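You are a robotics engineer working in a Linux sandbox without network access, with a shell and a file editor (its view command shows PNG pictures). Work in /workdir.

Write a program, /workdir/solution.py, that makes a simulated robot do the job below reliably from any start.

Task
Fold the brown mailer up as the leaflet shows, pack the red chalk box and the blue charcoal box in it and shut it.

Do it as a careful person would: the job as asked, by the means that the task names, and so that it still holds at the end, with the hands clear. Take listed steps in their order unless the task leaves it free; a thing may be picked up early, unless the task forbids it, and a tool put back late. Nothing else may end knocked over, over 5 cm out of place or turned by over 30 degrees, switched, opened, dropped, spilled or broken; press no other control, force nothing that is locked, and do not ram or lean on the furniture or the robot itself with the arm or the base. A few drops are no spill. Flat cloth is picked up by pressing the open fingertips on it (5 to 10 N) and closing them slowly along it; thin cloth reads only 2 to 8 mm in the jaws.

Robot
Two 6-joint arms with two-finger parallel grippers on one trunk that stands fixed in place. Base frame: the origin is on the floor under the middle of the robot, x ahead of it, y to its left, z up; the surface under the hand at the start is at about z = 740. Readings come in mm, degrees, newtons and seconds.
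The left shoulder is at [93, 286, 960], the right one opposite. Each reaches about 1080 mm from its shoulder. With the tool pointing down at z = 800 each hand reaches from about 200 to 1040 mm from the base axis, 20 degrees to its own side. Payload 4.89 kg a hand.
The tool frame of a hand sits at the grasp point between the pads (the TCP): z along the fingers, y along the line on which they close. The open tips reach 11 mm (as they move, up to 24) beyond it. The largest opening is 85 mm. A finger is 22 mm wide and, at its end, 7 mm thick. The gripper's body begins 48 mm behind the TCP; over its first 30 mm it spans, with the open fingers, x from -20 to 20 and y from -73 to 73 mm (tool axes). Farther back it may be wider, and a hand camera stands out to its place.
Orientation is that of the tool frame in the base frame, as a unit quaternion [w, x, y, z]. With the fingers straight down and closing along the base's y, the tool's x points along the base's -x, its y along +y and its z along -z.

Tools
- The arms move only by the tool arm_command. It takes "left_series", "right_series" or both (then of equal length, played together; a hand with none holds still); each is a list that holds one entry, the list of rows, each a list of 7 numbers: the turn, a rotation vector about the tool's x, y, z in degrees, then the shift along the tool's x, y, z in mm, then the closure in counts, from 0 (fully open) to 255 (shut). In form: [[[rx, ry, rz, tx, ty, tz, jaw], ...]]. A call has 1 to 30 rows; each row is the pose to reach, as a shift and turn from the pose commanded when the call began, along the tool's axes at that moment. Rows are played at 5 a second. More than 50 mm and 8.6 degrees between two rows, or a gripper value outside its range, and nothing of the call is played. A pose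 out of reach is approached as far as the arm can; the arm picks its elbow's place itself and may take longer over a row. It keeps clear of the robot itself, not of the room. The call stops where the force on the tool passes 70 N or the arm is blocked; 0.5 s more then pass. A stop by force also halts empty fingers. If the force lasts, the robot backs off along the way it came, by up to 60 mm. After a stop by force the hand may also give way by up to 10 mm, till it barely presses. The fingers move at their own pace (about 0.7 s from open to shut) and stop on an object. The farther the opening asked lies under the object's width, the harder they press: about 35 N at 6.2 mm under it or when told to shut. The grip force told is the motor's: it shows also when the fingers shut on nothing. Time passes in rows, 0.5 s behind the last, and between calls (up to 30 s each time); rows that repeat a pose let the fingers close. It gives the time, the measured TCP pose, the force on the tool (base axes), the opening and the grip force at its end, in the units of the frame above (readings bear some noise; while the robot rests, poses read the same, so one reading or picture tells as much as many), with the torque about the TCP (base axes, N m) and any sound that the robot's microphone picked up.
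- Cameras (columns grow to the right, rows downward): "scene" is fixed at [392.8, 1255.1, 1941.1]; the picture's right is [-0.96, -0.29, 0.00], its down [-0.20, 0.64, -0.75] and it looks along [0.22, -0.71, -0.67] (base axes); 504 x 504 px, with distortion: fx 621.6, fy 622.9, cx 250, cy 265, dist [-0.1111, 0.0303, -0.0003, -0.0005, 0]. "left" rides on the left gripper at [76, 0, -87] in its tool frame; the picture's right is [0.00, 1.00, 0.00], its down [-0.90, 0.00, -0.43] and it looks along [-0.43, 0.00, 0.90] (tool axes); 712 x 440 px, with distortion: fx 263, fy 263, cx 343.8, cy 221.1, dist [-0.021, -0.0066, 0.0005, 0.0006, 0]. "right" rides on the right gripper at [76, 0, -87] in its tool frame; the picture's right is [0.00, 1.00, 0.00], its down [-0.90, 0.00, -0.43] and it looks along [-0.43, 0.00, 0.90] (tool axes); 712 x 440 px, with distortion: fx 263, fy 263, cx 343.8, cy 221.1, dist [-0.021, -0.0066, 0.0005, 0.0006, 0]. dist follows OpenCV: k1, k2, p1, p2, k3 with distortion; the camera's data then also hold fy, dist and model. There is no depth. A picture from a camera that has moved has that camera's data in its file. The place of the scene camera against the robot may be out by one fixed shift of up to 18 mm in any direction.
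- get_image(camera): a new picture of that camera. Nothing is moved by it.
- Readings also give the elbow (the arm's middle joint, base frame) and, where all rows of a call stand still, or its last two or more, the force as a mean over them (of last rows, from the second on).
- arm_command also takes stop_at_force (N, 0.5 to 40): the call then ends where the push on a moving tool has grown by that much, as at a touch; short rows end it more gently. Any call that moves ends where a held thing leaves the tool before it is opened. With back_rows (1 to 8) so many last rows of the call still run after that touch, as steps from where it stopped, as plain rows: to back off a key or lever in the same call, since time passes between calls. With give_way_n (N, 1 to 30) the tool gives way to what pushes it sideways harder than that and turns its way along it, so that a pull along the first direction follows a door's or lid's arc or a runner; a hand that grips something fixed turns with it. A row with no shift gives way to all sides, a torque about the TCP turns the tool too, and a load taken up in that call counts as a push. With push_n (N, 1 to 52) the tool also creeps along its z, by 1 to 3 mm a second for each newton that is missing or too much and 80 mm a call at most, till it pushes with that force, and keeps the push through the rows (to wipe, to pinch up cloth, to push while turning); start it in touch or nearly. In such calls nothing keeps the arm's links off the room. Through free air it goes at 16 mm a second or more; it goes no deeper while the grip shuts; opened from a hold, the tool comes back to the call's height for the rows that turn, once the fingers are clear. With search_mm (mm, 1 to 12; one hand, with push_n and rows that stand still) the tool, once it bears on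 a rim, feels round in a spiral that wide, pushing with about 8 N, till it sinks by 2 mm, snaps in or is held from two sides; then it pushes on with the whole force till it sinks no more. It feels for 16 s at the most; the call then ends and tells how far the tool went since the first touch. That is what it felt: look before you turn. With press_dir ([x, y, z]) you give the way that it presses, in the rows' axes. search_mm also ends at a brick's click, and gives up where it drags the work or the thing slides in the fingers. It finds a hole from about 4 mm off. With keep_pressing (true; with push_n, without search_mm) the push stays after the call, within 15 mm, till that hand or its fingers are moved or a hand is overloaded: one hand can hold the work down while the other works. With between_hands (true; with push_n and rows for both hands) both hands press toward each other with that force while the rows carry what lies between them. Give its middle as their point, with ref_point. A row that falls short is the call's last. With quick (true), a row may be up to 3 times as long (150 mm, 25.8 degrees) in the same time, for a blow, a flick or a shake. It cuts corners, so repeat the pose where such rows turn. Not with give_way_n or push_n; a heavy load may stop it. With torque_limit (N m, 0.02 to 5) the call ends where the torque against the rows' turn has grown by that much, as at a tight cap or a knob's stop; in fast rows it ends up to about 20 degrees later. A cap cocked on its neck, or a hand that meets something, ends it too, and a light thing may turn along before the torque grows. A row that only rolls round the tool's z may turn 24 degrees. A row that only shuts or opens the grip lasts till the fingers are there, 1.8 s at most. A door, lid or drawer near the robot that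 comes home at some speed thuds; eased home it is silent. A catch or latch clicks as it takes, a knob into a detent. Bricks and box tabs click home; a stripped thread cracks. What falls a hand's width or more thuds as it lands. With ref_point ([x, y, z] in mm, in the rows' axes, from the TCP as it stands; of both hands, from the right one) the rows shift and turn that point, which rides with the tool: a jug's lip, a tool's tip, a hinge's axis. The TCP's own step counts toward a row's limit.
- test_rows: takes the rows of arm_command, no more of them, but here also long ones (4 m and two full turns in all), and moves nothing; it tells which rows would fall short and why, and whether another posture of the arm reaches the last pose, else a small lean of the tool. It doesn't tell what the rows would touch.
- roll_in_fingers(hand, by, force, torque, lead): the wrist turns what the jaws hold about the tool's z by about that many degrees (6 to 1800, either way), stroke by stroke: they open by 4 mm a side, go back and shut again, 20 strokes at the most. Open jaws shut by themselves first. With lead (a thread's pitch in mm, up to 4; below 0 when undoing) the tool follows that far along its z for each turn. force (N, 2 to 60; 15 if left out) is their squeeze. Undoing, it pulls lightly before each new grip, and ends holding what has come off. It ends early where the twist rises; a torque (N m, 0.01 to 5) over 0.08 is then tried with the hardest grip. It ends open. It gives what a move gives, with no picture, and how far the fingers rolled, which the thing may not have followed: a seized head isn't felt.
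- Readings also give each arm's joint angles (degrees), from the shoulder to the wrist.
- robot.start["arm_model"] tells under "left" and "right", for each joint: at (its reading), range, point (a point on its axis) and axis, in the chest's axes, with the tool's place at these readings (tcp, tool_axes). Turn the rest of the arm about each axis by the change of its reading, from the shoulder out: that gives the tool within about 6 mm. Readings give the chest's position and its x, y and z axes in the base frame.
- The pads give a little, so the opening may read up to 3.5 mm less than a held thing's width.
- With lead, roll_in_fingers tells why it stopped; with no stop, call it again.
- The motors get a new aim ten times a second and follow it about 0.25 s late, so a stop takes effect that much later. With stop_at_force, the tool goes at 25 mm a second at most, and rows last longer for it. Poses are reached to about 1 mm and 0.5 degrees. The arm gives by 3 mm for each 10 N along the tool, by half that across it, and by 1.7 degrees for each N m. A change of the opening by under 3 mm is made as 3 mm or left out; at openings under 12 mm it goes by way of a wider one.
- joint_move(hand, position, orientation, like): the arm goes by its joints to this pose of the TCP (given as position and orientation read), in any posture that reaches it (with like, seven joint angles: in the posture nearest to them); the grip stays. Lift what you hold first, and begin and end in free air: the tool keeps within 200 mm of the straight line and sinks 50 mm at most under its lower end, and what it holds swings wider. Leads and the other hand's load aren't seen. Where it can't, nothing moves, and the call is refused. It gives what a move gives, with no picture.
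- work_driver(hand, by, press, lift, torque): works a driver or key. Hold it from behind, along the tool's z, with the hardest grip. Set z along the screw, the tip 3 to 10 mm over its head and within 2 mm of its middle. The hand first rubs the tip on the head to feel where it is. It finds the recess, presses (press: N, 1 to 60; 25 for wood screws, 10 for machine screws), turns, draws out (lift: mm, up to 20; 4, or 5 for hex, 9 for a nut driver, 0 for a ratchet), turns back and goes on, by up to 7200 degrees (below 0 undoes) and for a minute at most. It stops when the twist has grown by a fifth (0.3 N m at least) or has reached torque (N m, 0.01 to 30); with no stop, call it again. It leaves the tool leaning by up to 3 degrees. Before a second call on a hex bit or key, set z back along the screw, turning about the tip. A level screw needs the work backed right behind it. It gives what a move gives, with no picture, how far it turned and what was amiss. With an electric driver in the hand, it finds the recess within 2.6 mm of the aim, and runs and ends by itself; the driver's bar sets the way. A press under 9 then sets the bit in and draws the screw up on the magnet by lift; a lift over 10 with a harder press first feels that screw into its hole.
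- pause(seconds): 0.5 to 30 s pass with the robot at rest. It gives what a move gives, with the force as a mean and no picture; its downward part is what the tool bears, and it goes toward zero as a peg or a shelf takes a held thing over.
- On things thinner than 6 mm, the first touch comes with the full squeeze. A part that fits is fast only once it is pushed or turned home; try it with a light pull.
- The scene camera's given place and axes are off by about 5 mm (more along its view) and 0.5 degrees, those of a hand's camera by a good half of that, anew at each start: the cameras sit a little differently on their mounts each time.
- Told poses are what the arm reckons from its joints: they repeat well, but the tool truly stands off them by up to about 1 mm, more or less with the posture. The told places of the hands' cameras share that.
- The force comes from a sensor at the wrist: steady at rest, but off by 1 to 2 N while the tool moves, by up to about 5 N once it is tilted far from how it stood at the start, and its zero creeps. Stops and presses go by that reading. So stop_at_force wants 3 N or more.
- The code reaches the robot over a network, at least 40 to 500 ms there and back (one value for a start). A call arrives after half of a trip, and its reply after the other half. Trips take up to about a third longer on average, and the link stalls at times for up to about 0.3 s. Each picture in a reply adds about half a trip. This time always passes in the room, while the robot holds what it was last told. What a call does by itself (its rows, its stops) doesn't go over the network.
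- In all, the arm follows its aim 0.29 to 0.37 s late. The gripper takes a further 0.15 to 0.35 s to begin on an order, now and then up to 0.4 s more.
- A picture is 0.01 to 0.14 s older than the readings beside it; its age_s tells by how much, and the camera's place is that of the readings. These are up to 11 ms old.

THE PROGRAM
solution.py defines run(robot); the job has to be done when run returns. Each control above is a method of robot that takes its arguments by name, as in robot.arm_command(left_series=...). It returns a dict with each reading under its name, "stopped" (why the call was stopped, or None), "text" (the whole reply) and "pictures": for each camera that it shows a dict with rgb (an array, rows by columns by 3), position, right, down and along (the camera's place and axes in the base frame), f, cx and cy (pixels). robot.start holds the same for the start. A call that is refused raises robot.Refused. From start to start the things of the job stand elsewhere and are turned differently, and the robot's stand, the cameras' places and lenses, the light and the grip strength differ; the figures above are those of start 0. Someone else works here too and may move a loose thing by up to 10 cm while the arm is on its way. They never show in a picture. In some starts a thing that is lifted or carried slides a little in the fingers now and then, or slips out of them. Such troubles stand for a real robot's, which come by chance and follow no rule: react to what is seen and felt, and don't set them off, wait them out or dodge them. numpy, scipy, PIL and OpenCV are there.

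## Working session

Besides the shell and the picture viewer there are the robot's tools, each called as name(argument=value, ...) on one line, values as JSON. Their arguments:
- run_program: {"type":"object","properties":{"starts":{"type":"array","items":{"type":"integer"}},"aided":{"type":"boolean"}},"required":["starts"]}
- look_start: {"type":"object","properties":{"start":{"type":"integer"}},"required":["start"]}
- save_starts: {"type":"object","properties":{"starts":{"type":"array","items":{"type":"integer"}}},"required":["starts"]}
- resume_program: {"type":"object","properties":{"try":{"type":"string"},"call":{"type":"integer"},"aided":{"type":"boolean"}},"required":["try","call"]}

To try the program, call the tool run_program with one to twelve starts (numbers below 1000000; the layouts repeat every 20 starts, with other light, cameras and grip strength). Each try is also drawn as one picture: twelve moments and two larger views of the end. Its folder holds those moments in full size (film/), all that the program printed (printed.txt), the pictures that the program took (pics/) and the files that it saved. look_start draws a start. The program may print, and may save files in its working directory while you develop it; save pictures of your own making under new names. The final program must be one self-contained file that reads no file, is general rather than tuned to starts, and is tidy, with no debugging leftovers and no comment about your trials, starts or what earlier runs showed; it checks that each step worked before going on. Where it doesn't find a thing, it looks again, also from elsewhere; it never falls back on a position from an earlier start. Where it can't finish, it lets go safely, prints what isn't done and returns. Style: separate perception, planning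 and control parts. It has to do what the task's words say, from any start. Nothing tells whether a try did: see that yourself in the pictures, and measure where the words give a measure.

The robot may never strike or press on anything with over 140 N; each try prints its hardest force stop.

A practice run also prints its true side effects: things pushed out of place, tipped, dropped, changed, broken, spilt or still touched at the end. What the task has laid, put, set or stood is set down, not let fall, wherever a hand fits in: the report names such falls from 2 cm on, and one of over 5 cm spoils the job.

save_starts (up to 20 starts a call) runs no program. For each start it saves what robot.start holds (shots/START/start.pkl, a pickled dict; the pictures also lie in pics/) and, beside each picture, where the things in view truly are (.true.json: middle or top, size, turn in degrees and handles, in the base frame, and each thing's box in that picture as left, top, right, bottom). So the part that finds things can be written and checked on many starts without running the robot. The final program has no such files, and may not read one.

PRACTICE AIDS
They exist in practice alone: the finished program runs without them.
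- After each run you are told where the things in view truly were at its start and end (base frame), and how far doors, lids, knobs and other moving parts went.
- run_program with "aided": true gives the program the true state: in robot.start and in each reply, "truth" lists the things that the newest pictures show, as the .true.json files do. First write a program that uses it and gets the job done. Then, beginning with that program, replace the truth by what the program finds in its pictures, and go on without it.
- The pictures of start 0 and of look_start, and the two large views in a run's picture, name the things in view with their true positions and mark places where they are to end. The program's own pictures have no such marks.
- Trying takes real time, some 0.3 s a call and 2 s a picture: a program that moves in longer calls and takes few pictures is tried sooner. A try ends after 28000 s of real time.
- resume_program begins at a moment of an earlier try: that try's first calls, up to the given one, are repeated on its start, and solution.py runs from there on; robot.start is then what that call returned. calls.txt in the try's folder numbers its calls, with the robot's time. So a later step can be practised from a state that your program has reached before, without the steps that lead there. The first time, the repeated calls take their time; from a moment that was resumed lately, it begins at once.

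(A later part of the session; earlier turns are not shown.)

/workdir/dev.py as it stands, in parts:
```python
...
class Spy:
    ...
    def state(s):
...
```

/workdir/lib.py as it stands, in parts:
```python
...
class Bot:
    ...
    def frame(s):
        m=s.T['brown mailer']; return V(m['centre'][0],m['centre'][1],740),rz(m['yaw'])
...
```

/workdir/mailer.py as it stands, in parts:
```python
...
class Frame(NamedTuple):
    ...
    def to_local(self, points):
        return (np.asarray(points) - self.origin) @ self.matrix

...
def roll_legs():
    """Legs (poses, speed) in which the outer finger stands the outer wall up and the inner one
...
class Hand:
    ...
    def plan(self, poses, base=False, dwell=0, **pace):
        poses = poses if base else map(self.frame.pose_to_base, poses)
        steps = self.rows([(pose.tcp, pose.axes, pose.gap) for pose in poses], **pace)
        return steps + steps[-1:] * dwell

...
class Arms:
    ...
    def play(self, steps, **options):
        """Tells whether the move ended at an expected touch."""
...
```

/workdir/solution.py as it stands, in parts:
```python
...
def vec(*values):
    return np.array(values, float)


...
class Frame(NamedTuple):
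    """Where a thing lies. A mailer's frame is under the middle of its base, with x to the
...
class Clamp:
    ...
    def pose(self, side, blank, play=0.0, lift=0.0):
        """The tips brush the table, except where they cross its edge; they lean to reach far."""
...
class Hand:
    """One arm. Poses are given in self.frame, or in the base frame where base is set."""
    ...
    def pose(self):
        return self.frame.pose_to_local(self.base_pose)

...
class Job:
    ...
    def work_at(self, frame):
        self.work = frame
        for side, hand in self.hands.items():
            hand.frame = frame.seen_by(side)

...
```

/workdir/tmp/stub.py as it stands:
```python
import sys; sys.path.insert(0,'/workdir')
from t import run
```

```bash
cd /workdir && cat src/a_model.py src/c_plan.py
```

```text
"""Fold a roll-end mailer, pack two boxes in it and shut it.

The flat blank is slid to the table's front edge, where a finger gets under its
panels. Card springs back, so each crease is bent well past a right angle while
the other hand holds the work. Lengths are in mm, angles in degrees, forces in N.

Parts: model, perception, planning, control, and the job that ties them together.
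"""
import re
from contextlib import contextmanager, suppress
from itertools import product
from typing import NamedTuple

import cv2
import numpy as np
from scipy.ndimage import map_coordinates
from scipy.optimize import least_squares, minimize
from scipy.spatial.transform import Rotation


# =============================================================================
# Model: frames, the mailer, the boxes and the gripper
# =============================================================================

def vec(*values):
    return np.array(values, float)


def unit(v):
    return v / np.linalg.norm(v)


def polar(angle, radius=1.0):
    return radius * vec(np.cos(np.radians(angle)), np.sin(np.radians(angle)))


def bearing(v):
    return float(np.degrees(np.arctan2(v[1], v[0])))


def wrap(angle, period=360.0):
    return (angle + period / 2) % period - period / 2


def turn(axis, angle):
    return Rotation.from_rotvec(np.asarray(axis, float) * angle, degrees=True).as_matrix()


def ramp(keys, count):
    """Evenly spread rows along the straight pieces between the key rows."""
    keys = np.array(keys, float)
    at = np.linspace(0, len(keys) - 1, count)
    return np.column_stack([np.interp(at, np.arange(len(keys)), column) for column in keys.T])


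X, Y, Z = np.eye(3)
RIGHT, LEFT = 1, -1
SIDE_NAME = {RIGHT: "right", LEFT: "left"}


class Pose(NamedTuple):
    """A hand: the point midway between its fingertips, its tool axes and its opening."""
    tip: np.ndarray
    axes: np.ndarray
    gap: float = 0.0

    @property
    def tcp(self):
        return np.asarray(self.tip) - self.axes[:, 2] * finger_reach(self.gap)

    def shifted(self, *by):
        return self._replace(tip=np.asarray(self.tip) + by)

    def opened(self, gap):
        return self._replace(gap=gap)


class Frame(NamedTuple):
    """Where a thing lies. A mailer's frame is under the middle of its base, with x to the
    right and y toward the lid. With side LEFT the frame is mirrored in x, so that one plan
    serves both hands."""
    origin: np.ndarray
    yaw: float
    side: int = RIGHT

    @property
    def matrix(self):
        return turn(Z, self.yaw) * (self.side, 1, 1)

    def to_base(self, points):
        return np.asarray(points) @ self.matrix.T + self.origin

    def to_local(self, points):
        return (np.asarray(points) - self.origin) @ self.matrix

    def pose_to_base(self, pose):
        axes = self.matrix @ pose.axes * (1, self.side, 1)
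        return Pose(self.to_base(pose.tip), axes, pose.gap)

    def pose_to_local(self, pose):
        axes = self.matrix.T @ pose.axes * (1, self.side, 1)
        return Pose(self.to_local(pose.tip), axes, pose.gap)

    def shifted(self, *by):
        return self._replace(origin=self.to_base(by))

    def seen_by(self, side):
        return self._replace(side=side)


class Panel(NamedTuple):
    """A piece of the flat blank, which folds up about the line through pivot along axis."""
    parent: str
    pivot: tuple
    axis: tuple
    outline: list


class Box(NamedTuple):
    name: str
    length: float
    width: float
    height: float
    colour: tuple           # mixes of red, green and blue that are all high on it


def rectangle(x0, x1, y0, y1):
    return [(x0, y0), (x1, y0), (x1, y1), (x0, y1)]


TABLE_HEIGHT = 740.0        # roughly; it is measured by touch
CARD = 3.0                  # thickness
HALF_DEPTH = 51.5           # hinges of the front and back wall
EAR_HINGE, SIDE_HINGE, TOP_HINGE, WING_HINGE = 85.0, 88.0, 146.3, 77.0
WALL_HEIGHT, LID_DEPTH = 58.0, 99.5
SIDE_WALL_X = 84.6          # middle of a finished double wall
SIDE_WALL_THICKNESS = 9.6
NOOK = (132.5, 52.9)        # inside corner of the outline between an ear and a side panel


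def mailer_panels():
    ear = [(85, 54), (128.5, 54), (132.5, 58), (132.5, 91), (108, 105.7), (85, 107)]
    wing = [(77, 111), (87.5, 113.4), (97, 119.3), (107, 128.5), (125, 153.5), (125, 185.2),
            (77, 202.2)]
    tuck = [(-71, 209), (71, 209), (71, 240), (65, 255), (50, 261), (-50, 261), (-65, 255),
            (-71, 240)]
    inner = [(153.1, -48.5), (209.3, -45.5), (209.3, 45.5), (153.1, 48.5)]
    panels = {
        "base": Panel("", (0, 0), (1, 0), rectangle(-88, 88, -51.5, 51.5)),
        "front wall": Panel("base", (0, -51.5), (-1, 0), rectangle(-85, 85, -109.4, -51.5)),
        "back wall": Panel("base", (0, 51.5), (1, 0), rectangle(-85, 85, 51.5, 109.5)),
        "lid": Panel("back wall", (0, 109.5), (1, 0), rectangle(-77, 77, 109.5, 209)),
        "tuck flap": Panel("lid", (0, 209), (1, 0), tuck),
    }
    for side, word in SIDE_NAME.items():
        for name, parent, hinge, outline in (
                ("front ear", "front wall", EAR_HINGE, [(x, -y) for x, y in ear]),
                ("back ear", "back wall", EAR_HINGE, ear),
                ("lid wing", "lid", WING_HINGE, wing),
                ("outer wall", "base", SIDE_HINGE, rectangle(88, 146.3, -52.9, 52.9)),
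                ("wall top", f"{word} outer wall", TOP_HINGE,
                 rectangle(146.3, 153.1, -48.9, 48.9)),
                ("inner wall", f"{word} wall top", 153.1, inner)):
            panels[f"{word} {name}"] = Panel(parent, (side * hinge, 0), (0, -side),
                                             [(side * x, y) for x, y in outline])
    return panels


PANELS = mailer_panels()
BLUE = Box("blue charcoal box", 110.0, 35.0, 17.0, ((-1, 0, 1), (0, -1.5, 1.5)))
RED = Box("red chalk box", 85.0, 45.0, 17.0, ((1, -2, 1), (1, 0, -1)))


def folded_panels(angles):
    """The corners of each panel's middle plane in the mailer's frame, at these fold angles."""
    placed, corners = {"": (np.eye(3), vec(0, 0, CARD / 2))}, {}
    for name, panel in PANELS.items():
        axes, origin = placed[panel.parent]
        fold, pivot = turn((*panel.axis, 0), angles.get(name, 0)), vec(*panel.pivot, 0)
        placed[name] = axes, origin = axes @ fold, axes @ (pivot - fold @ pivot) + origin
        corners[name] = np.array(panel.outline) @ axes[:, :2].T + origin
    return corners


def box_corners(box):
    foot = rectangle(-box.length / 2, box.length / 2, -box.width / 2, box.width / 2)
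    return np.array([(x, y, z) for z in (0, box.height) for x, y in foot])


FULL_GAP = 85.0
FINGER_HALF_WIDTH, FINGER_THICKNESS = 11.0, 7.0


def finger_reach(gap):
    """How far the tips stand beyond the TCP; they swing on a parallel linkage."""
    return np.sqrt(57.5 ** 2 - (gap / 2 - 5.7) ** 2) - 33.5
# =============================================================================
# Planning: poses and paths, for the right hand in the mailer's frame unless told
# =============================================================================

def aim(azimuth, elevation, camera):
    """Tool axes for fingers that come from the right (azimuth 0) or the front (90)."""
    level, height = polar(elevation)
    z = -vec(*polar(-azimuth, level), height)
    x = unit(camera - z * (camera @ z))
    return np.column_stack([x, np.cross(z, x), z])


UPRIGHT = aim(0, 90, -Y)                    # closes along x
ACROSS = aim(0, 90, X)                      # closes along y
SLANT = aim(0, 45, -Y)
ROD = aim(50, 25, -Z)
PINCH = turn(X, 27) @ UPRIGHT               # leans away from the lid
THUMB = aim(12, 48, -Y)
HOLD = turn(Y, 18) @ turn(X, 14) @ UPRIGHT @ turn(Z, -33)

DOWN = aim(0, 90, -X)                       # in the base frame

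REST = Pose((200, -60, 150), SLANT)
VIEW = Pose((10, -10, 225), ACROSS, FULL_GAP)
WALL_GRIP = Pose((SIDE_WALL_X, -6, 26), PINCH, 7)
WALL_HOLD = Pose((SIDE_WALL_X, -18, 44), turn(X, 36) @ UPRIGHT, 7)     # leaves the tray free
FRONT_GRIP = Pose((40, -52, 42), ACROSS, 1)
LOOSE_FRONT_GRIP = Pose((0, -55, 28), turn(X, 8) @ ACROSS, 1)          # while the wall leans out
ABOVE_WALL = Pose((SIDE_WALL_X, -50, 120), PINCH, 32)
OVERHANG_AT = 17.0          # the middle of the base lies so far behind the table's edge
TRAY_SHIFT = 62.0           # and the finished tray so much farther


def extent(axes, direction):
    """How far the shut tips stand out from their middle along a direction."""
    return (FINGER_HALF_WIDTH * abs(axes[:, 0] @ direction)
            + FINGER_THICKNESS * abs(axes[:, 1] @ direction))


def against(point, normal, axes):
    """Shut tips that bear on the card at a point of its middle plane."""
    return Pose(vec(*point) + vec(*normal) * (CARD / 2 + extent(axes, vec(*normal))), axes)


def over_spot(x, y, axes, height=12):
    return Pose((x, y, extent(axes, Z) + height), axes)


# --- Clearing the table and placing the blank (base frame) ---

def vantage_points(side):
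    """Poses from which a hand's camera sees its half of the table past the fingers."""
    return [Pose((x, -side * y, TABLE_HEIGHT + z), aim(180, 80, -X), FULL_GAP)
            for x, y, z in ((650, 190, 390), (700, 360, 300), (760, 150, 330), (560, 260, 300))]


def same_place(one, other, distance, angle, period=360):
    return (np.linalg.norm((one.origin - other.origin)[:2]) < distance
            and abs(wrap(one.yaw - other.yaw, period)) < angle)


def footprint(points):
    return cv2.convexHull(np.float32(points[:, :2]))


def blank_footprint(blank):
    return footprint(blank.to_base(np.vstack(list(folded_panels({}).values()))))


def box_rim(box, place):
    corners = place.to_base(box_corners(box)[:4])
    return ramp([*corners, corners[0]], 17)


def clearance(points, footprints):
    return min(-cv2.pointPolygonTest(shape, (float(p[0]), float(p[1])), True)
               for shape in footprints for p in points)


def probing_lane(side, blank, boxes):
    """The x to start from and a y on this side where a finger can feel for the table's edge."""
    shapes = [blank_footprint(blank), *(footprint(box_rim(*item)) for item in boxes.items())]
    nearest = float(shapes[0][..., 0].min())
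    lanes = [ramp([(nearest - 80, -side * y), (nearest + 90, -side * y)], 12)
             for y in (340, 380, 300, 420, 260)]
    return max(lanes, key=lambda lane: min(clearance(lane, shapes), 50))[0]


def blank_route(blank, goal):
    """Frames on the way to the goal: toward the edge, round, and out over the edge."""
    twist = wrap(goal.yaw - blank.yaw)
    x, y, _ = goal.to_local(blank.origin)
    depth = np.clip(y, 10, 55)
    keys = [(x, y, 0), (x / 2, depth, twist / 10), (0, depth, twist), (0, 0, twist)]
    route = [blank]
    for start, end in zip(keys, keys[1:]):
        count = int(max(np.abs(np.subtract(end, start)) / (7, 7, 2.5))) + 2
        route += [Frame(goal.to_base((x, y, 0)), blank.yaw + angle)
                  for x, y, angle in ramp([start, end], count)[1:]]
    return route


def working_room(route, work):
    """What the blank sweeps on its route and where the hands come down to the table."""
    middle = [(x * side, y, 0) for x, y in ((245, -30), (245, 190), (140, 290))
              for side in (RIGHT, LEFT)]
    lane = [(x, y, 0) for x, y in rectangle(200, 310, 145, 195)]
    return [*map(blank_footprint, route), footprint(work.to_base(middle)),
            footprint(work.to_base(lane))]


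def parking_place(box, side, work, taken):
    places = [Frame(work.to_base((side * x, 85, 0)), work.yaw + 90) for x in range(300, 440, 10)]
    return max(places, key=lambda place: min(clearance(box_rim(box, place), taken), 35))


def box_grasp(box, place, side, depth):
    """Open fingers round a box, so deep below its top, the wrist near the middle of its range."""
    yaw = side * (45 + wrap(side * place.yaw - 45, 180))
    return Pose(place.to_base((0, 0, box.height - depth)), aim(0, 90, vec(*-polar(yaw), 0)),
                box.width + 28)


def carry_path(start, goal):
    """Low over the table, and turning only once the box is away from its neighbours."""
    lifted = start.shifted(0, 0, 18)
    middle = lifted._replace(tip=(lifted.tip + (*goal.tip[:2], lifted.tip[2])) / 2)
    return [lifted, middle, goal._replace(tip=vec(*goal.tip[:2], lifted.tip[2])), goal]


ARM_AXIS, UPRIGHT_REACH, WRIST_TO_TIP = (60, 420), 895.0, 266.0


class Clamp:
    """One finger of each open hand in opposite nooks of the blank, which leaves it no way to go.
    The hands are tipped a little, so that their other fingers pass over the card."""

    def __init__(self, route, work):
        self.route, self.work = route, work
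        middle = route[len(route) // 2].yaw
        self.right_end = 1 if wrap(middle) < 0 else -1
        self.diagonal = 1 if wrap(middle + 90, 180) < 0 else -1
        self.camera = X * self.right_end * self.diagonal

    def pose(self, side, blank, play=0.0, lift=0.0):
        """The tips brush the table, except where they cross its edge; they lean to reach far."""
        end = side * self.right_end
        back = end * self.diagonal
        pad = vec(end * (NOOK[0] + FINGER_HALF_WIDTH + play + 0.5), back * (NOOK[1] + play), 0)
        from_edge = abs(self.work.to_local(blank.to_base(pad))[1] + OVERHANG_AT)
        height = np.interp(from_edge, (16, 26), (0.9, 0.0)) + lift
        reach = np.linalg.norm(blank.to_base(pad * (1, 0, 0))[:2] - vec(*ARM_AXIS) * (1, -side))
        lean = np.degrees(np.arcsin(np.clip((reach - UPRIGHT_REACH) / WRIST_TO_TIP * 1.2, 0, 0.5)))
        tilt = turn(Y, -end * lean) @ turn(X, -back * 6)
        tip = pad - tilt[:, 1] * back * FULL_GAP / 2
        tip += Z * (height + FINGER_HALF_WIDTH * abs(tilt[2, 0]))
        return blank.pose_to_base(Pose(tip, tilt @ aim(0, 90, self.camera), FULL_GAP))

    def reached(self, right_hand):
        """The frame of the route that goes with this pose of the right hand."""
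        return min(self.route,
                   key=lambda blank: np.linalg.norm(self.pose(RIGHT, blank).tip - right_hand.tip))


def first_stage(route):
    """As much of a route as the wrists can follow without taking hold anew."""
    return [frame for frame in route if abs(frame.yaw - route[0].yaw) < 100]


# --- Folding ---

class Stroke(NamedTuple):
    """The way to a panel, the push that bends it, and the way out as it springs back."""
    approach: list
    bend: list
    leave: list
    speed: float = 40.0


class Hold(NamedTuple):
    """The way to a spot where the work is pressed down, the first step off it, and the way out."""
    approach: list
    force: float
    step_off: tuple
    leave: list


SEESAW = aim(90, 18, -Z)
UNDER_WING = aim(0, 28, Z)
LEANING = turn(X, 6) @ aim(0, 78, -Y)
ON_PANEL = turn(X, 12) @ ACROSS
LEVEL = aim(0, 20, -Y)

BEFORE_SEESAW = {
    LEFT: [Pose((60, -120, 200), SEESAW), over_spot(30, -92, SEESAW, 20)],
    RIGHT: [Pose(tip, UNDER_WING) for tip in ((220, 100, 150), (145, 170, 60), (145, 170, 13))]}
SEESAW_DOWN = over_spot(30, -92, SEESAW, -19)
BELOW_WING = Pose((98, 170, 13), UNDER_WING)

HOLD_FROM_FRONT = Hold([over_spot(30, -92, SEESAW, 30), over_spot(10, 5, SEESAW, 30),
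                        over_spot(10, 5, SEESAW)], 38, (0, 0, 40), [Pose((45, -60, 120), SEESAW)])
HOLD_FROM_ABOVE = Hold([Pose(tip, LEANING) for tip in ((28, -25, 100), (28, 18, 40), (28, 28, 14))],
                       35, (0, -8, 30), [Pose((45, -20, 110), LEANING), REST])
HOLD_BASE = Hold([Pose((45, -25, 110), HOLD), Pose((26, 8, 30), HOLD), over_spot(26, 10, HOLD)],
                 30, (5, -5, 40), [Pose((45, -30, 110), HOLD)])
HOLD_FAR_PANEL = Hold([Pose(tip, ON_PANEL) for tip in ((20, -40, 130), (-114, -30, 110),
                                                       (-114, 8, 16))],
                      25, (0, -8, 40), [Pose((-114, -30, 110), ON_PANEL),
                                        Pose((20, -40, 130), ON_PANEL)])
HOLD_FAR_WALL = Hold([Pose(tip, THUMB) for tip in ((90, -30, 140), (30, -10, 130), (-30, 26, 95),
                                                   (-84, 26, 80), (-84, 26, 72))],
                     25, (8, 0, 25), [Pose((30, -10, 130), THUMB)])
HOLD_NEAR_WALL = Hold([Pose(tip, LEVEL) for tip in ((125, 0, 100), (84.4, 10, 78), (84.4, 10, 72))],
                      22, (10, 0, 20), [REST])


def back_wall_stroke():
    """A finger under the lid's wing carries lid and back wall up and over."""
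    def at(angle):
        y, z = polar(angle, np.interp(angle, (90, 125), (118, 74)))
        x = np.interp(angle, (100, 125), (98, 62))
        return against((x, HALF_DEPTH + y, z + CARD / 2), (0, *polar(angle - 90)), UNDER_WING)

    return Stroke([], [at(a) for a in (*np.linspace(18, 130, 16), *np.linspace(134, 150, 5))],
                  [*map(at, np.linspace(145, 68, 11)), Pose((220, 110, 120), UNDER_WING)])


def front_wall_stroke():
    """From beyond the table's edge the finger takes the wall on its side, then on its tip."""
    def at(angle):
        def ray(a):
            return vec(0, *polar(180 - a))

        slope, overlap = 45 + max(angle - 100, 0) / 2, 10
        up = ray(slope + 90) * FINGER_HALF_WIDTH
        if angle <= slope:
            tip = ray(angle) * WALL_HEIGHT - ray(slope) * overlap - up
        else:
            tip = ray(angle) * (WALL_HEIGHT - overlap) - up
        tip += vec(50, -HALF_DEPTH, CARD / 2) + ray(angle - 90) * CARD / 2
        return Pose(tip, aim(90, slope, -up))

    start = at(-14)
    return Stroke([start.shifted(100, -10, 120), start.shifted(0, -30, 100),
                   start.shifted(0, -30, 0), start],
                  [at(a) for a in (*np.linspace(-6, 130, 18), *np.linspace(134, 153, 5))],
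                  [*map(at, np.linspace(148, 65, 11)), Pose((80, -130, 100), start.axes),
                   Pose((200, -100, 130), start.axes), Pose((200, -100, 110), SLANT)])


def flap_pose(hinge_x, wall_y, height, lever, angle):
    """The finger on a flap with an upright hinge: near edge up to 90 degrees, far edge after."""
    if angle <= 90:
        radius, edge = lever + 5, -FINGER_HALF_WIDTH
    else:
        radius, edge = np.interp(angle, (90, 125), (lever - 17, lever)), FINGER_HALF_WIDTH
    x, y = polar(angle, radius) + polar(angle - 90, CARD / 2)
    return vec(hinge_x + x + 5, wall_y - y - edge, height)


def ear_stroke(end):
    """For the back ear (end 1) or the front ear (end -1)."""
    def at(angle):
        wall_y = np.interp(angle, (0, 60, 100, 145), (54, 51, 52, 56))
        return Pose(flap_pose(EAR_HINGE, wall_y, 20, 33, angle) * (1, end, 1), SLANT)

    return Stroke([Pose((170, end * 100, 70), SLANT), Pose((125, end * 100, 20), SLANT)],
                  [at(a) for a in np.linspace(0, 148, 15)],
                  [*map(at, np.linspace(148, 90, 4)), Pose((125, end * 25, 30), SLANT),
                   Pose((170, end * 25, 70), SLANT)])


def wing_twist():
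    """The gripped wing is turned a little way about its hinge."""
    def at(angle, gap=0):
        x, y = polar(-angle, 24)
        return Pose((WING_HINGE + x, HALF_DEPTH + 2 + y, 112), turn(Z, -angle) @ aim(0, 58, X), gap)

    def back_from(pose):
        return pose.shifted(*-60 * pose.axes[:, 2])

    start, end = at(0, 44), at(20, 30)
    return Stroke([back_from(start).shifted(40, -30, 0), back_from(start), start],
                  [*map(at, np.linspace(0, 45, 9))],
                  [*map(at, (37, 28, 20)), *[end] * 4, back_from(end), Pose((190, 20, 160), SLANT)])


def wing_stroke():
    def at(angle):
        lid_y = np.interp(angle, (0, 30, 100, 145, 165), (54, 50, 53, 57, 58))
        return Pose(flap_pose(WING_HINGE, lid_y, 103, 36, angle), SLANT)

    return Stroke([Pose(tip, SLANT) for tip in ((190, 20, 130), (170, 85, 120), (123, 85, 103))],
                  [at(a) for a in (*np.linspace(0, 45, 5), *np.linspace(50, 168, 12))],
                  [*map(at, np.linspace(168, 90, 5)), Pose((125, 20, 112), SLANT),
                   Pose((180, 0, 140), SLANT)])


def side_stroke(hinge_x, top):
    """The finger gets under the overhanging front edge of a side panel and lifts it."""
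    lever = 42

    def at(angle):
        (x, z), (nx, nz) = polar(angle, lever), polar(angle - 90)
        y = np.interp(angle, (38, 55), (-32, -10))
        return against((hinge_x + x, y, z + CARD / 2), (nx, 0, nz), ROD)

    x = hinge_x + lever
    return Stroke([Pose((200, -75, 90), SLANT), Pose((x + 15, -75, 60), ROD),
                   Pose((x + 10, -70, -24), ROD), Pose((x, -32, -24), ROD)],
                  [at(a) for a in np.linspace(0, top, 13)],
                  [*map(at, np.linspace(top - 10, 45, 5)), Pose((x + 25, -70, 30), ROD),
                   Pose((210, -70, 70), SLANT), REST], speed=12)


def nudge_path():
    """Folding the ears drags the long walls outward; a push on each brings it back."""
    return [Pose(tip, SLANT) for tip in (
        (170, 95, 110), (110, 95, 110), (110, 57.5, 110), (110, 85, 110), (170, 85, 110),
        (170, -90, 90), (70, -90, 48), (70, -64.5, 48), (70, -90, 48), (180, -90, 100))]


def astride_side(inner, outer):
    """Open jaws round a side wall, from the (x, z) of the inner and of the outer tip."""
    (x, z), across = np.add(inner, outer) / 2, np.subtract(outer, inner)
    return Pose((x, WALL_GRIP.tip[1], z), turn(Y, -bearing(across)) @ PINCH,
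                np.linalg.norm(across))


def roll_legs():
    """Legs (poses, speed) in which the outer finger stands the outer wall up and the inner one
    turns the inner wall down. The last one rises, so that the tab doesn't jam on the base."""
    def plough(x, z):
        return astride_side((x - 47, z + 17), (x, z))

    return [([plough(220, 120), plough(215, 62)], 30),
            ([plough(130, 62), plough(108, 52), plough(90, 47)], 10),
            ([astride_side((47, 42), (90, 32)), astride_side((56, 21), (90, 16))], 3),
            ([astride_side((68, 20), (90, 18)), astride_side((77, 25), (90, 25))], 1.5)]


# --- The lid: its angle is 0 upright and 90 shut; points are (y, z) ---

OPEN_LID = -34.0            # where it rests once the tuck flap is folded
AJAR_LID = 56.0             # and where it springs back to if the flap has stayed outside


def lid_point(lid, along=LID_DEPTH, lift=0.0):
    return (vec(HALF_DEPTH + CARD / 2, WALL_HEIGHT + CARD / 2) + polar(90 + lid, along)
            + polar(lid, lift))


def tuck_point(lid, tuck, along, lift=0.0):
    return lid_point(lid) + polar(90 + lid + tuck, along) + polar(lid + tuck, lift)


def tuck_grip(lid, tuck):
    return Pose((10, *tuck_point(lid, tuck, 26)), turn(X, lid + tuck) @ ACROSS)


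def tuck_stroke():
    """The gripped flap is turned forward while the lid is bent back out of the way."""
    start, end = tuck_grip(-1, 0).opened(50), tuck_grip(-37, 80).opened(30)
    return Stroke([Pose((180, 0, 240), SLANT), start.shifted(0, 0, 55), start],
                  [tuck_grip(*a) for a in ramp([(0, 0), (-68, 140)], 22)],
                  [tuck_grip(*a) for a in ramp([(-68, 140), (-37, 80)], 8)]
                  + [end] * 5 + [end.shifted(*-70 * end.axes[:, 2]), Pose((150, -30, 240), ACROSS)])


def astride_lid(rear, front):
    across = rear - front
    return Pose((0, *(rear + front) / 2), turn(X, bearing(across)) @ ACROSS,
                np.linalg.norm(across))


def behind_lid(rear, lean):
    return astride_lid(rear, rear - polar(lean, FULL_GAP - 1))


def lid_swing():
    """The rear finger brings the lid forward: first the pad on its top, then the tip on it."""
    def pad_on_top(angle, room=0):
        return behind_lid(lid_point(angle, lift=CARD / 2) + (room, -16), 0)

    def tip_on_lid(angle):
        along = np.interp(angle, (0, 45), (83, 72))
        return behind_lid(lid_point(angle, along, CARD / 2), np.interp(angle, (10, 45), (0, 15)))

    start = pad_on_top(OPEN_LID, room=16)
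    return ([start._replace(tip=(60, 20, 215)), start.shifted(0, 0, 70), start],
            [*map(pad_on_top, np.linspace(OPEN_LID, 0, 6)),
             *map(tip_on_lid, np.linspace(5, 45, 8))])


def lid_tucking(start):
    """The front finger swings up round the flap's edge, folds the flap in till it clears the front
    wall, and gives it up once it is inside, while the rear finger takes the lid down."""
    keys = np.vstack([ramp([(46, 25, 46), (46, 50, 40), (47, 72, 36), (49, 92, 34),
                            (52, 110, 32)], 21), ramp([(54, 110, 32), (68, 110, 28)], 8)])
    keys[:, 0] = np.maximum(keys[:, 0], start)
    rising = [behind_lid(lid_point(keys[0, 0], 70, CARD / 2), lean) for lean in range(15, -31, -5)]
    steering = [astride_lid(lid_point(lid, 70, CARD / 2), tuck_point(lid, flap, at, CARD / 2))
                for lid, flap, at in keys]
    lowering = [astride_lid(lid_point(lid, along, CARD / 2), vec(y, z))
                for lid, along, y, z in ramp([(68, 70, -42, 68), (74, 72, -50, 68),
                                              (79, 75, -62, 68), (83, 79, -72, 66),
                                              (89, 84, -80, 60)], 20)]
    return rising + steering + lowering


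# --- Packing ---

GRIP_DEPTH = 10.0           # a box is held by its top, since the knuckles stay above the walls
CARRY_HEIGHT = 88.0


class Slot(NamedTuple):
    """Where in the tray a box is let go (the fingertips' place), and the y at which it ends."""
    tip: tuple
    y: float


def slot_for(box, first):
    """The first box goes in at the middle and is pushed to the back, the other in front of it.
    Both keep a little away from the hand that holds the tray."""
    inside = HALF_DEPTH - CARD / 2
    if first:
        return Slot((6, 0, 14), inside - box.width / 2)
    y = -inside + 16.5 + box.width / 2
    return Slot((13, y, CARD + box.height + 1.5), y)


def way_over_wall(slot, gap):
    """From beside the tray to above the slot, in front of the lid's wing."""
    return [Pose((*at, CARRY_HEIGHT), ACROSS, gap) for at in ((185, -20), (60, -12), slot.tip[:2])]


def in_tray(y, z, x=8):
    """Shut fingers, which lean back where their knuckles come near the front wall."""
    return Pose((x, y, z), turn(X, min(y, 0) / 4) @ ACROSS)


def way_off_wall(gap):
    """A box that leans on the wall from inside is taken by its end, drawn out and laid down."""
    return [Pose((x, -14, z), aim(0, 55, X), gap)
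            for x, z in ((68, 67), (130, 155), (280, 120), (290, 85), (370, 16))]


def between_walls(place, tray):
    x, y, _ = tray.to_local(place.origin)
    return abs(x) < SIDE_WALL_X and abs(y) < HALF_DEPTH


def lies_in_tray(box, place, tray, front=-46):
    """Whether a box is inside, clear of where the lid's wings and the tuck flap go."""
    x, y, _ = tray.to_local(place.to_base(box_corners(box))).T
    return np.abs(x).max() < 71 and y.min() > front and y.max() < 58
```

```bash
cd /workdir && cat src/d_control.py
```

```text
# =============================================================================
# Control: the arms
# =============================================================================

class Unfinished(Exception):
    """The job can't go on."""


class Blocked(Unfinished):
    """An arm was stopped by something that it met."""


class Slipped(Exception):
    """The carried box has left the fingers."""


class Hand:
    """One arm. Poses are given in self.frame, or in the base frame where base is set."""
    SETTING_ROWS = 16

    def __init__(self, arms, side):
        self.arms, self.side, self.name = arms, side, SIDE_NAME[side]
        self.frame = Frame(vec(0, 0, 0), 0.0)
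        self.carrying = None
        self.gap = self.width
        self.sync()

    def reading(self, what):
        return self.arms.reply[f"{self.name}_{what}"]

    @property
    def width(self):
        return self.reading("width")

    @property
    def force(self):
        return np.array(self.reading("ft_force"))

    @property
    def base_pose(self):
        return Pose(self.tcp + self.axes[:, 2] * finger_reach(self.gap), self.axes, self.gap)

    @property
    def pose(self):
        return self.frame.pose_to_local(self.base_pose)

    @property
    def touch_point(self):
        """Where the fingertips truly are, which under load is not where they were sent."""
        return self.reading("position") + self.axes[:, 2] * finger_reach(self.gap)

    def sync(self):
        """Take the commanded pose from the readings, allowing for the give of the arm."""
        w, x, y, z = self.reading("orientation")
        self.axes = Rotation.from_quat((x, y, z, w)).as_matrix()
        self.tcp = np.array(self.reading("position"))
        if np.linalg.norm(self.force) > 3:
            self.tcp -= self.axes @ (self.axes.T @ self.force * (0.15, 0.15, 0.3))

    def rows(self, goals, speed=40.0):
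        """Steps (tcp, axes, gap) through these goals, of at most speed mm each."""
        tcp, axes, steps = self.tcp, self.axes, []
        twist = np.clip(0.6 * speed, 1.5, 8)
        for goal_tcp, goal_axes, gap in goals:
            swing = Rotation.from_matrix(axes.T @ goal_axes).as_rotvec(degrees=True)
            count = int(np.ceil(max(np.linalg.norm(goal_tcp - tcp) / speed,
                                    np.linalg.norm(swing) / twist, 1) - 1e-6))
            steps += [(tcp + (goal_tcp - tcp) * share, axes @ turn(swing, share), gap)
                      for share in np.arange(1, count + 1) / count]
            tcp, axes = goal_tcp, goal_axes
        return steps

    def plan(self, poses, base=False, dwell=0, **pace):
        poses = poses if base else map(self.frame.pose_to_base, poses)
        steps = self.rows([(pose.tcp, pose.axes, pose.gap) for pose in poses], **pace)
        return steps + steps[-1:] * dwell

    def move(self, *poses, **how):
        self.arms.play({self: self.plan(poses, **how)})

    def grip(self, gap, dwell=5):
        self.arms.play({self: [(self.tcp, self.axes, gap)] * dwell})

    def feel(self, pose, force, speed=5.0, base=False):
        """Move until something pushes back; tells whether something did."""
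        return self.arms.play({self: self.plan([pose], base, speed=speed)}, stop_at_force=force)

    def probe(self, pose, speed):
        """Where something firm stands on the way to a pose (base frame). The force is unsteady
        in motion, so a touch counts only if it comes again at the same place."""
        last = None
        while self.feel(pose, force=4, speed=speed, base=True):
            if last is not None and np.linalg.norm(self.touch_point - last) < 2:
                return self.touch_point
            last = self.touch_point
        raise Unfinished("the table is not felt")

    def press(self, force, dwell=10, slide=()):
        """Press down, slide through any poses, and keep pressing until this hand is moved."""
        steps = [(self.tcp, self.axes, self.gap)] * dwell + self.plan(slide, speed=3)
        self.arms.play({self: steps}, push_n=force, keep_pressing=True,
                       press_dir=[float(v) for v in -self.axes[2]])

    def drag(self, *by):
        """Take along what lies under the fingertips."""
        self.press(5, dwell=6, slide=[self.pose.shifted(*by)])

    def back_off(self, *by, speed=40.0):
        """Leave a touch or a press, after which the commanded pose is known again."""
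        self.move(self.pose.shifted(*by), speed=speed, dwell=1)
        self.sync()

    @contextmanager
    def holding(self, hold):
        self.move(*hold.approach[:-1], speed=30)
        self.move(hold.approach[-1], speed=20, dwell=1)
        free = self.force
        self.press(hold.force)
        if (self.force - free)[2] < hold.force / 2:
            raise Unfinished(f"the {self.name} hand found nothing to hold down")
        yield
        self.back_off(*hold.step_off)
        self.move(*hold.leave)

    def stroke(self, stroke, free=None):
        """Bend a panel and wait for its crease to set; gives the force with which it sprang."""
        if stroke.approach:
            self.move(*stroke.approach, dwell=8)
        free = self.force if free is None else free
        self.move(*stroke.bend, speed=stroke.speed)
        self.grip(self.gap, dwell=self.SETTING_ROWS)
        spring = (self.force - free) @ self.frame.matrix
        self.move(*stroke.leave)
        return spring

    def picture(self):
        return self.arms.picture(self.name)


class Arms:
    """Plays the steps of one hand or both, and keeps the newest readings."""
    MOST_ROWS = 30

    def __init__(self, robot):
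        self.robot, self.reply = robot, robot.start
        self.clicks = 0
        self.hands = {side: Hand(self, side) for side in (RIGHT, LEFT)}

    def picture(self, camera):
        return Picture(self.robot.get_image(camera=camera)["pictures"][camera])

    def move_both(self, poses, **how):
        """Move each side through the poses that the function gives for it."""
        self.play({hand: hand.plan(poses(side), **how) for side, hand in self.hands.items()})

    def feel_both(self, poses, force, base=False):
        return self.play({hand: hand.plan(poses(side), base, speed=4)
                          for side, hand in self.hands.items()}, stop_at_force=force)

    def play(self, steps, **options):
        """Tells whether the move ended at an expected touch."""
        restarts = 0
        while any(steps.values()):
            count = min(self.MOST_ROWS, max(map(len, steps.values())))
            batch = {hand: (rows + rows[-1:] * count or [(hand.tcp, hand.axes, hand.gap)] * count)
                     [:count] for hand, rows in steps.items()}
            stop = self.send(batch, options)
            if not stop:
                steps = {hand: rows[count:] for hand, rows in steps.items()}
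            elif "left the tool" in stop and restarts < 8:
                # Card that slides between the fingers is also told as a lost thing.
                if any(hand.carrying for hand in steps):
                    raise Slipped
                restarts += 1
                row = re.search(r"row (\d+)", self.reply["text"])
                done = int(row.group(1)) - 1 if row else 0
                steps = {hand: hand.rows(rows[done:]) for hand, rows in steps.items()}
            elif "stop_at_force" in options and "as was asked" in stop:
                return True
            else:
                raise Blocked(f"an arm was stopped ({self.reply['stopped']})")
        return False

    def send(self, batch, options):
        series = {f"{hand.name}_series": [[self.row(hand, *step) for step in rows]]
                  for hand, rows in batch.items()}
        self.reply = self.robot.arm_command(**series, **options)
        self.clicks += "click" in str(self.reply.get("heard"))
        stop = self.reply["stopped"] and self.reply["text"]
        short = "out of reach" in self.reply["text"]
        for hand, rows in batch.items():
            hand.tcp, hand.axes, hand.gap = rows[-1]
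            if stop or short or "push_n" in options:
                hand.sync()
        if short:
            raise Unfinished("a pose is out of reach")
        return stop

    @staticmethod
    def row(hand, tcp, axes, gap):
        swing = Rotation.from_matrix(hand.axes.T @ axes).as_rotvec(degrees=True)
        closure = 255 if gap <= 0 else max(0, (85.2 - gap) * 3)
        return [float(v) for v in (*swing, *hand.axes.T @ (tcp - hand.tcp), closure)]
```

```bash
cd /workdir && cat >> dev.py <<'EOF'
def attach_at(robot,n,x,table=740.4,echo=True):
    """a Job in a run without state.pkl, with a given work frame"""
    spy=Spy(robot,n); job=spy.job=M.Job(spy)
    for o in job.hands.values(): o.gap=0 if o.width<4 else o.width
    job.table=table; job.work_at(M.Frame(M.vec(x,0,table),-90.0))
    _l=spy.log
    def log(*a): _l(*a); print(' '.join(map(str,a)).replace('stopped in row','stop')[:200])
    if echo: spy.log=log
    print(spy.state())
    for h in job.hands.values(): print(h.name,h.pose.tip,h.width,h.force)
    _s=M.Hand.stroke
    def stroke(h,*a,**k):
        v=_s(h,*a,**k); spy.log(f'   spring {np.linalg.norm(v):.2f} {v}'); return v
    M.Hand.stroke=stroke
    return job,spy
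EOF
cat > t.py <<'EOF'
import dev
def run(robot):
    job,spy=dev.attach_at(robot,0,612)
EOF
cp tmp/stub.py solution.py; sed -n 150,185p runs/062_start25/calls.txt; grep -h "work\|edge" runs/06[01]*/printed.txt | head; ls runs | tail -20
```

```text
150 409.2 s arm_command
151 410.8 s arm_command
152 412.5 s arm_command
153 413.8 s arm_command
154 416.6 s arm_command
155 418.8 s arm_command
156 422.5 s arm_command
157 426.0 s arm_command
158 427.0 s arm_command
159 430.0 s arm_command
160 431.0 s arm_command
161 433.7 s arm_command
162 435.1 s arm_command
163 436.6 s arm_command
164 440.2 s arm_command
165 441.5 s arm_command
166 444.3 s arm_command
167 447.1 s arm_command
168 450.4 s arm_command
169 451.7 s arm_command
170 454.7 s arm_command
171 456.0 s arm_command
172 457.6 s arm_command
173 460.3 s arm_command
174 462.3 s arm_command
175 464.2 s arm_command
176 467.8 s arm_command
177 468.8 s arm_command
178 471.1 s arm_command
179 473.3 s arm_command
180 480.3 s arm_command
work [674.2   0.1 741. ]
048_start18
049_start18
050_start18
051_start18
052_start18
053_start18
054_start18
055_start18
056_start18
057_start21
058_start21
059_start21
060_start21
061_start18
062_start24
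062_start25
062_start26
062_start29
062_start31
062_start41
```

resume_program(try="062_start25", call=174, aided=true)

```text
start 25: the program ran to its end; ended at 462 s after 0 calls; force stops 0; side effects: order mailer right side is still touched; order mailer right inner is still touched; picture: runs/063_start25/film.png
truly, at the start (base frame, mm): brown mailer middle [748.0, 190.0, 741.0], turned -126.0 degrees; red chalk box middle [852.0, -102.0, 748.0], turned -128.0 degrees; brown mailer inside top [752.0, 188.0, 743.0], turned -126.0 degrees; blue charcoal box middle [719.0, 442.0, 748.0], turned 44.0 degrees; brown mailer left front ear middle [746.0, 324.0, 741.0], turned to -0.0 degrees (shut 90.0, open 0.0); brown mailer front wall middle [683.0, 237.0, 741.0], turned to 0.0 degrees (shut 90.0, open 0.0); brown mailer left outer wall middle [817.0, 286.0, 741.0], turned to -0.0 degrees (shut 90.0, open 0.0); brown mailer left wall top middle [835.0, 312.0, 741.0], turned to -0.0 degrees (shut 90.0, open 0.0); brown mailer left inner wall middle [854.0, 338.0, 741.0], turned to -0.0 degrees (shut 90.0, open 0.0); brown mailer right front ear middle [621.0, 149.0, 741.0], turned to -0.0 degrees (shut 90.0, open 0.0); brown mailer left back ear middle [875.0, 232.0, 741.0], turned to 0.0 degrees (shut 90.0, open 0.0); brown mailer right outer wall middle [680.0, 95.0, 741.0], turned to -0.0 degrees (shut 90.0, open 0.0); brown mailer back wall middle [814.0, 144.0, 741.0], turned to -0.0 degrees (shut 90.0, open 0.0); brown mailer right wall top middle [661.0, 68.0, 741.0], turned to -0.0 degrees (shut 90.0, open 0.0)
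truly, at the end (base frame, mm): brown mailer middle [612.0, -1.0, 742.0], turned -91.0 degrees; red chalk box middle [705.0, -361.0, 748.0], turned -176.0 degrees; brown mailer inside top [616.0, -1.0, 743.0], turned -91.0 degrees; blue charcoal box middle [719.0, 442.0, 748.0], turned 44.0 degrees; brown mailer right wall top middle [611.0, -86.0, 799.0], turned to 94.6 degrees (shut 90.0, open 0.0); brown mailer right inner wall middle [611.0, -83.0, 771.0], turned to 85.8 degrees (shut 90.0, open 0.0); brown mailer right outer wall middle [611.0, -89.0, 771.0], turned to 89.6 degrees (shut 90.0, open 0.0); brown mailer right front ear middle [581.0, -85.0, 770.0], turned to 89.4 degrees (shut 90.0, open 0.0); brown mailer right back ear middle [641.0, -86.0, 770.0], turned to 89.4 degrees (shut 90.0, open 0.0); brown mailer right lid wing middle [664.0, -99.0, 850.0], turned to 9.6 degrees (shut 90.0, open 0.0); brown mailer front wall middle [560.0, 0.0, 770.0], turned to 88.5 degrees (shut 90.0, open 0.0); brown mailer left inner wall middle [614.0, 126.0, 818.0], turned to 1.2 degrees (shut 90.0, open 0.0); brown mailer back wall middle [665.0, -1.0, 771.0], turned to 87.8 degrees (shut 90.0, open 0.0); brown mailer left lid wing middle [670.0, 97.0, 850.0], turned to 0.0 degrees (shut 90.0, open 0.0); brown mailer lid middle [669.0, -1.0, 849.0], turned to -1.5 degrees (shut 90.0, open 0.0); brown mailer left wall top middle [614.0, 128.0, 787.0], turned to 45.6 degrees (shut 90.0, open 0.0)
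truly, parts that move: brown mailer left front ear turns from 90 (shut) to 0 (open) degrees: -0 at the start, -27.4 to 150.1 on the way, 86.4 at the end; brown mailer front wall turns from 90 (shut) to 0 (open) degrees: 0 at the start, -0.5 to 146.3 on the way, 88.5 at the end; brown mailer left outer wall turns from 90 (shut) to 0 (open) degrees: -0 at the start, -0 to 88.1 on the way, 47.4 at the end; brown mailer left wall top turns from 90 (shut) to 0 (open) degrees: -0 at the start, -0 to 84.2 on the way, 45.6 at the end; brown mailer left inner wall turns from 90 (shut) to 0 (open) degrees: -0 at the start, -0 to 11.7 on the way, 1.2 at the end; brown mailer right front ear turns from 90 (shut) to 0 (open) degrees: -0 at the start, -27.4 to 147.7 on the way, 89.4 at the end; brown mailer left back ear turns from 90 (shut) to 0 (open) degrees: 0 at the start, -23.9 to 144.9 on the way, 83.1 at the end; brown mailer right outer wall turns from 90 (shut) to 0 (open) degrees: -0 at the start, -0 to 90.4 on the way, 89.6 at the end
B=88 F=88 M=(1,0,2,-1,0) blue=(-442,107,8,134,0) lid=-2 lin=1 ltop=46 rbe=89 red=(361,93,8,-86,0) rfe=89 rin=86 rout=90 rtop=95 rwing=10
right [84.9 -5.6 24.5] 9.6 [0.2 0.1 3.1]
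left [180.5  -9.2 140.1] 0.0 [-2.3  0.8 -1.4]
```

```bash
cd /workdir && cat runs/062_start25/printed.txt | tail -5; cat > t.py <<'EOF'
import dev
M=dev.M
def run(robot):
    job,spy=dev.attach_at(robot,174,612)
    job.right.gap=7
    h=job.left
    for poses,speed in M.roll_legs():
        rows=h.plan(poses,speed=speed)
        k=3 if speed<30 else 30
        for i in range(0,len(rows),k):
            try: job.arms.play({h:rows[i:i+k]})
            except M.Unfinished as e:
                print(e); return
            print('    tip',h.frame.to_local(h.touch_point),'gap',round(h.gap),'R',job.right.force)
EOF
```

```text
Stopped: an arm was stopped (stopped in row 2 (right hand): the force on the tool passed its limit at 70 N (the readings are from after the stop); the commanded pose is now the measured one). Not done: roll the inner walls down, fold the lid's wings, fold the tuck flap, pack the blue charcoal box, pack the red chalk box, shut the lid.
```

resume_program(try="062_start25", call=174, aided=true)

```text
start 25: the program ran to its end; ended at 487 s after 15 calls; force stops 0; side effects: order mailer right side is still touched; order mailer right inner is still touched; order mailer left side is still touched; order mailer left inner is still touched; picture: runs/064_start25/film.png
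truly, at the start (base frame, mm): brown mailer middle [748.0, 190.0, 741.0], turned -126.0 degrees; red chalk box middle [852.0, -102.0, 748.0], turned -128.0 degrees; brown mailer inside top [752.0, 188.0, 743.0], turned -126.0 degrees; blue charcoal box middle [719.0, 442.0, 748.0], turned 44.0 degrees; brown mailer left front ear middle [746.0, 324.0, 741.0], turned to -0.0 degrees (shut 90.0, open 0.0); brown mailer front wall middle [683.0, 237.0, 741.0], turned to 0.0 degrees (shut 90.0, open 0.0); brown mailer left outer wall middle [817.0, 286.0, 741.0], turned to -0.0 degrees (shut 90.0, open 0.0); brown mailer left wall top middle [835.0, 312.0, 741.0], turned to -0.0 degrees (shut 90.0, open 0.0); brown mailer left inner wall middle [854.0, 338.0, 741.0], turned to -0.0 degrees (shut 90.0, open 0.0); brown mailer right front ear middle [621.0, 149.0, 741.0], turned to -0.0 degrees (shut 90.0, open 0.0); brown mailer left back ear middle [875.0, 232.0, 741.0], turned to 0.0 degrees (shut 90.0, open 0.0); brown mailer right outer wall middle [680.0, 95.0, 741.0], turned to -0.0 degrees (shut 90.0, open 0.0); brown mailer back wall middle [814.0, 144.0, 741.0], turned to -0.0 degrees (shut 90.0, open 0.0); brown mailer right wall top middle [661.0, 68.0, 741.0], turned to -0.0 degrees (shut 90.0, open 0.0)
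truly, at the end (base frame, mm): brown mailer middle [610.0, 0.0, 744.0], turned -90.0 degrees; red chalk box middle [705.0, -361.0, 748.0], turned -176.0 degrees; brown mailer inside top [614.0, 0.0, 746.0], turned -90.0 degrees; blue charcoal box middle [719.0, 442.0, 748.0], turned 44.0 degrees; brown mailer left inner wall middle [610.0, 79.0, 778.0], turned to 104.4 degrees (shut 90.0, open 0.0); brown mailer left outer wall middle [610.0, 88.0, 776.0], turned to 89.5 degrees (shut 90.0, open 0.0); brown mailer right wall top middle [610.0, -86.0, 800.0], turned to 93.3 degrees (shut 90.0, open 0.0); brown mailer left front ear middle [580.0, 84.0, 775.0], turned to 89.4 degrees (shut 90.0, open 0.0); brown mailer right inner wall middle [610.0, -83.0, 772.0], turned to 87.2 degrees (shut 90.0, open 0.0); brown mailer right outer wall middle [610.0, -89.0, 772.0], turned to 90.1 degrees (shut 90.0, open 0.0); brown mailer right front ear middle [581.0, -86.0, 771.0], turned to 89.6 degrees (shut 90.0, open 0.0); brown mailer left wall top middle [610.0, 84.0, 806.0], turned to 70.9 degrees (shut 90.0, open 0.0); brown mailer left back ear middle [640.0, 84.0, 775.0], turned to 89.4 degrees (shut 90.0, open 0.0); brown mailer right lid wing middle [662.0, -100.0, 850.0], turned to 9.5 degrees (shut 90.0, open 0.0); brown mailer front wall middle [558.0, -1.0, 773.0], turned to 88.5 degrees (shut 90.0, open 0.0); brown mailer left lid wing middle [665.0, 95.0, 855.0], turned to 0.0 degrees (shut 90.0, open 0.0)
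truly, parts that move: brown mailer left front ear turns from 90 (shut) to 0 (open) degrees: -0 at the start, -0 to 90 on the way, 89.4 at the end; brown mailer front wall turns from 90 (shut) to 0 (open) degrees: 0 at the start, 0 to 88.5 on the way, 88.5 at the end; brown mailer left outer wall turns from 90 (shut) to 0 (open) degrees: -0 at the start, -0 to 90.4 on the way, 89.5 at the end; brown mailer left wall top turns from 90 (shut) to 0 (open) degrees: -0 at the start, -0 to 99.4 on the way, 70.9 at the end; brown mailer left inner wall turns from 90 (shut) to 0 (open) degrees: -0 at the start, -0 to 104.4 on the way, 104.4 at the end; brown mailer right front ear turns from 90 (shut) to 0 (open) degrees: -0 at the start, -0 to 89.6 on the way, 89.6 at the end; brown mailer left back ear turns from 90 (shut) to 0 (open) degrees: 0 at the start, 0 to 90 on the way, 89.4 at the end; brown mailer right outer wall turns from 90 (shut) to 0 (open) degrees: -0 at the start, -0 to 90.1 on the way, 90.1 at the end
B=88 F=88 M=(1,0,2,-1,0) blue=(-442,107,8,134,0) lid=-2 lin=1 lout=46 ltop=46 red=(361,93,8,-86,0) rfe=89 rin=86 rout=90 rtop=95 rwing=10
right [84.9 -5.6 24.5] 9.6 [0.2 0.1 3.1]
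left [180.5  -9.2 140.1] 0.0 [-2.3  0.8 -1.4]
#175 t464.2  l:F[-2.5  0.5 -0.9] w49.6 g0.0 | M=(0,0,2,-1,0) lfe=86 
    tip [190.5  -6.2  70.6] gap 50 R [-0.5  0.5  2.9]
#176 t465.6  l:F[-2.5  0.7 -1.5] w49.6 g0.1 | M=(1,0,2,-1,0) 
    tip [162.8  -5.7  70.2] gap 50 R [-0.1  0.9  2.8]
#177 t467.1  l:F[-2.5  1.4 -1.1] w49.6 g0.0 | lbe=86 lin=2 lout=62 ltop=56 
    tip [134.1  -6.1  70.7] gap 50 R [-0.1  0.2  2.5]
#178 t468.5  l:F[-2.3  2.  -1.4] w49.6 g0.1 | lbe=88 lfe=88 lout=81 ltop=60 
    tip [106.2  -5.8  70.7] gap 50 R [-0.3  0.2  2.4]
#179 t469.9  l:F[-2.4  1.8  0.1] w49.6 g0.0 | lbe=90 lfe=90 lin=6 lout=90 ltop=77 
    tip [84.7 -5.8 60.7] gap 50 R [-0.6 -0.1  2.8]
#180 t471.2  l:F[-2.6  2.7  0.2] w49.6 g0.5 | lin=7 ltop=84 
    tip [66.7 -5.9 56.2] gap 50 R [-0.4 -0.3  2.6]
#181 t472.6  l:F[-2.4  7.   4.9] w41.4 g3.3 | M=(2,0,1,-1,0) lin=9 ltop=98 rfe=90 rtop=94 
    tip [68.4 -5.7 48.1] gap 44 R [ 0.  -3.2  2.7]
#182 t474.7  l:F[-2.1  1.4 -0.3] w44.4 g1.3 | M=(1,0,2,-1,0) lin=20 ltop=99 stop 3 (left hand): the held thing left the tool; the commanded pose is now the measured one
#183 t476.4  l:F[-0.9  0.7 -0.5] w44.4 g0.7 | M=(1,-3,2,1,0) lbe=89 lfe=89 lin=25 lout=89 ltop=98 rfe=89 rin=87 rtop=93 
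    tip [68.5 -5.3 37.3] gap 44 R [-2.1  0.3  1.8]
#184 t477.9  l:F[-2.3  3.3  3.5] w35.5 g2.5 | M=(2,-2,2,1,0) lin=42 rfe=90 
    tip [71.4 -5.5 28.6] gap 34 R [-1.3 -2.8  1.6]
#185 t479.6  l:F[-2.   0.7 -0.8] w32.9 g1.5 | M=(1,-2,2,0,0) lin=52 rfe=89 stop 3 (left hand): the held thing left the tool; the commanded pose is now the measured one
#186 t480.7  l:F[-2.1  0.8  0.7] w32.9 g1.6 |  
    tip [73.1 -5.6 19.6] gap 34 R [-0.8 -0.2  1.6]
#187 t482.1  l:F[-1.9  0.6 -1.8] w24.8 g6.0 | lin=62 rfe=90 
    tip [77.  -5.3 19.5] gap 22 R [0.3 0.  0.8]
#188 t484.3  l:F[-1.8 -4.8 -0.9] w24.1 g20.2 | M=(-1,-2,4,0,1) lin=65 ltop=96 
    tip [79.5 -5.7 22.7] gap 13 R [-0.9  5.5  1.7]
#189 t486.7  l:F[-2.2 -1.1 -2.6] w12.9 g2.5 | M=(0,-2,4,0,1) lin=104 lout=90 ltop=71 
    tip [83.1 -5.4 25.3] gap 13 R [-0.4  2.5  1.8]
```

```bash
cd /workdir && cat > t.py <<'EOF'
import dev
M=dev.M
def run(robot):
    job,spy=dev.attach_at(robot,174,612)
    print(robot.start['text'][-600:])
EOF
```

```text
(no output)
```

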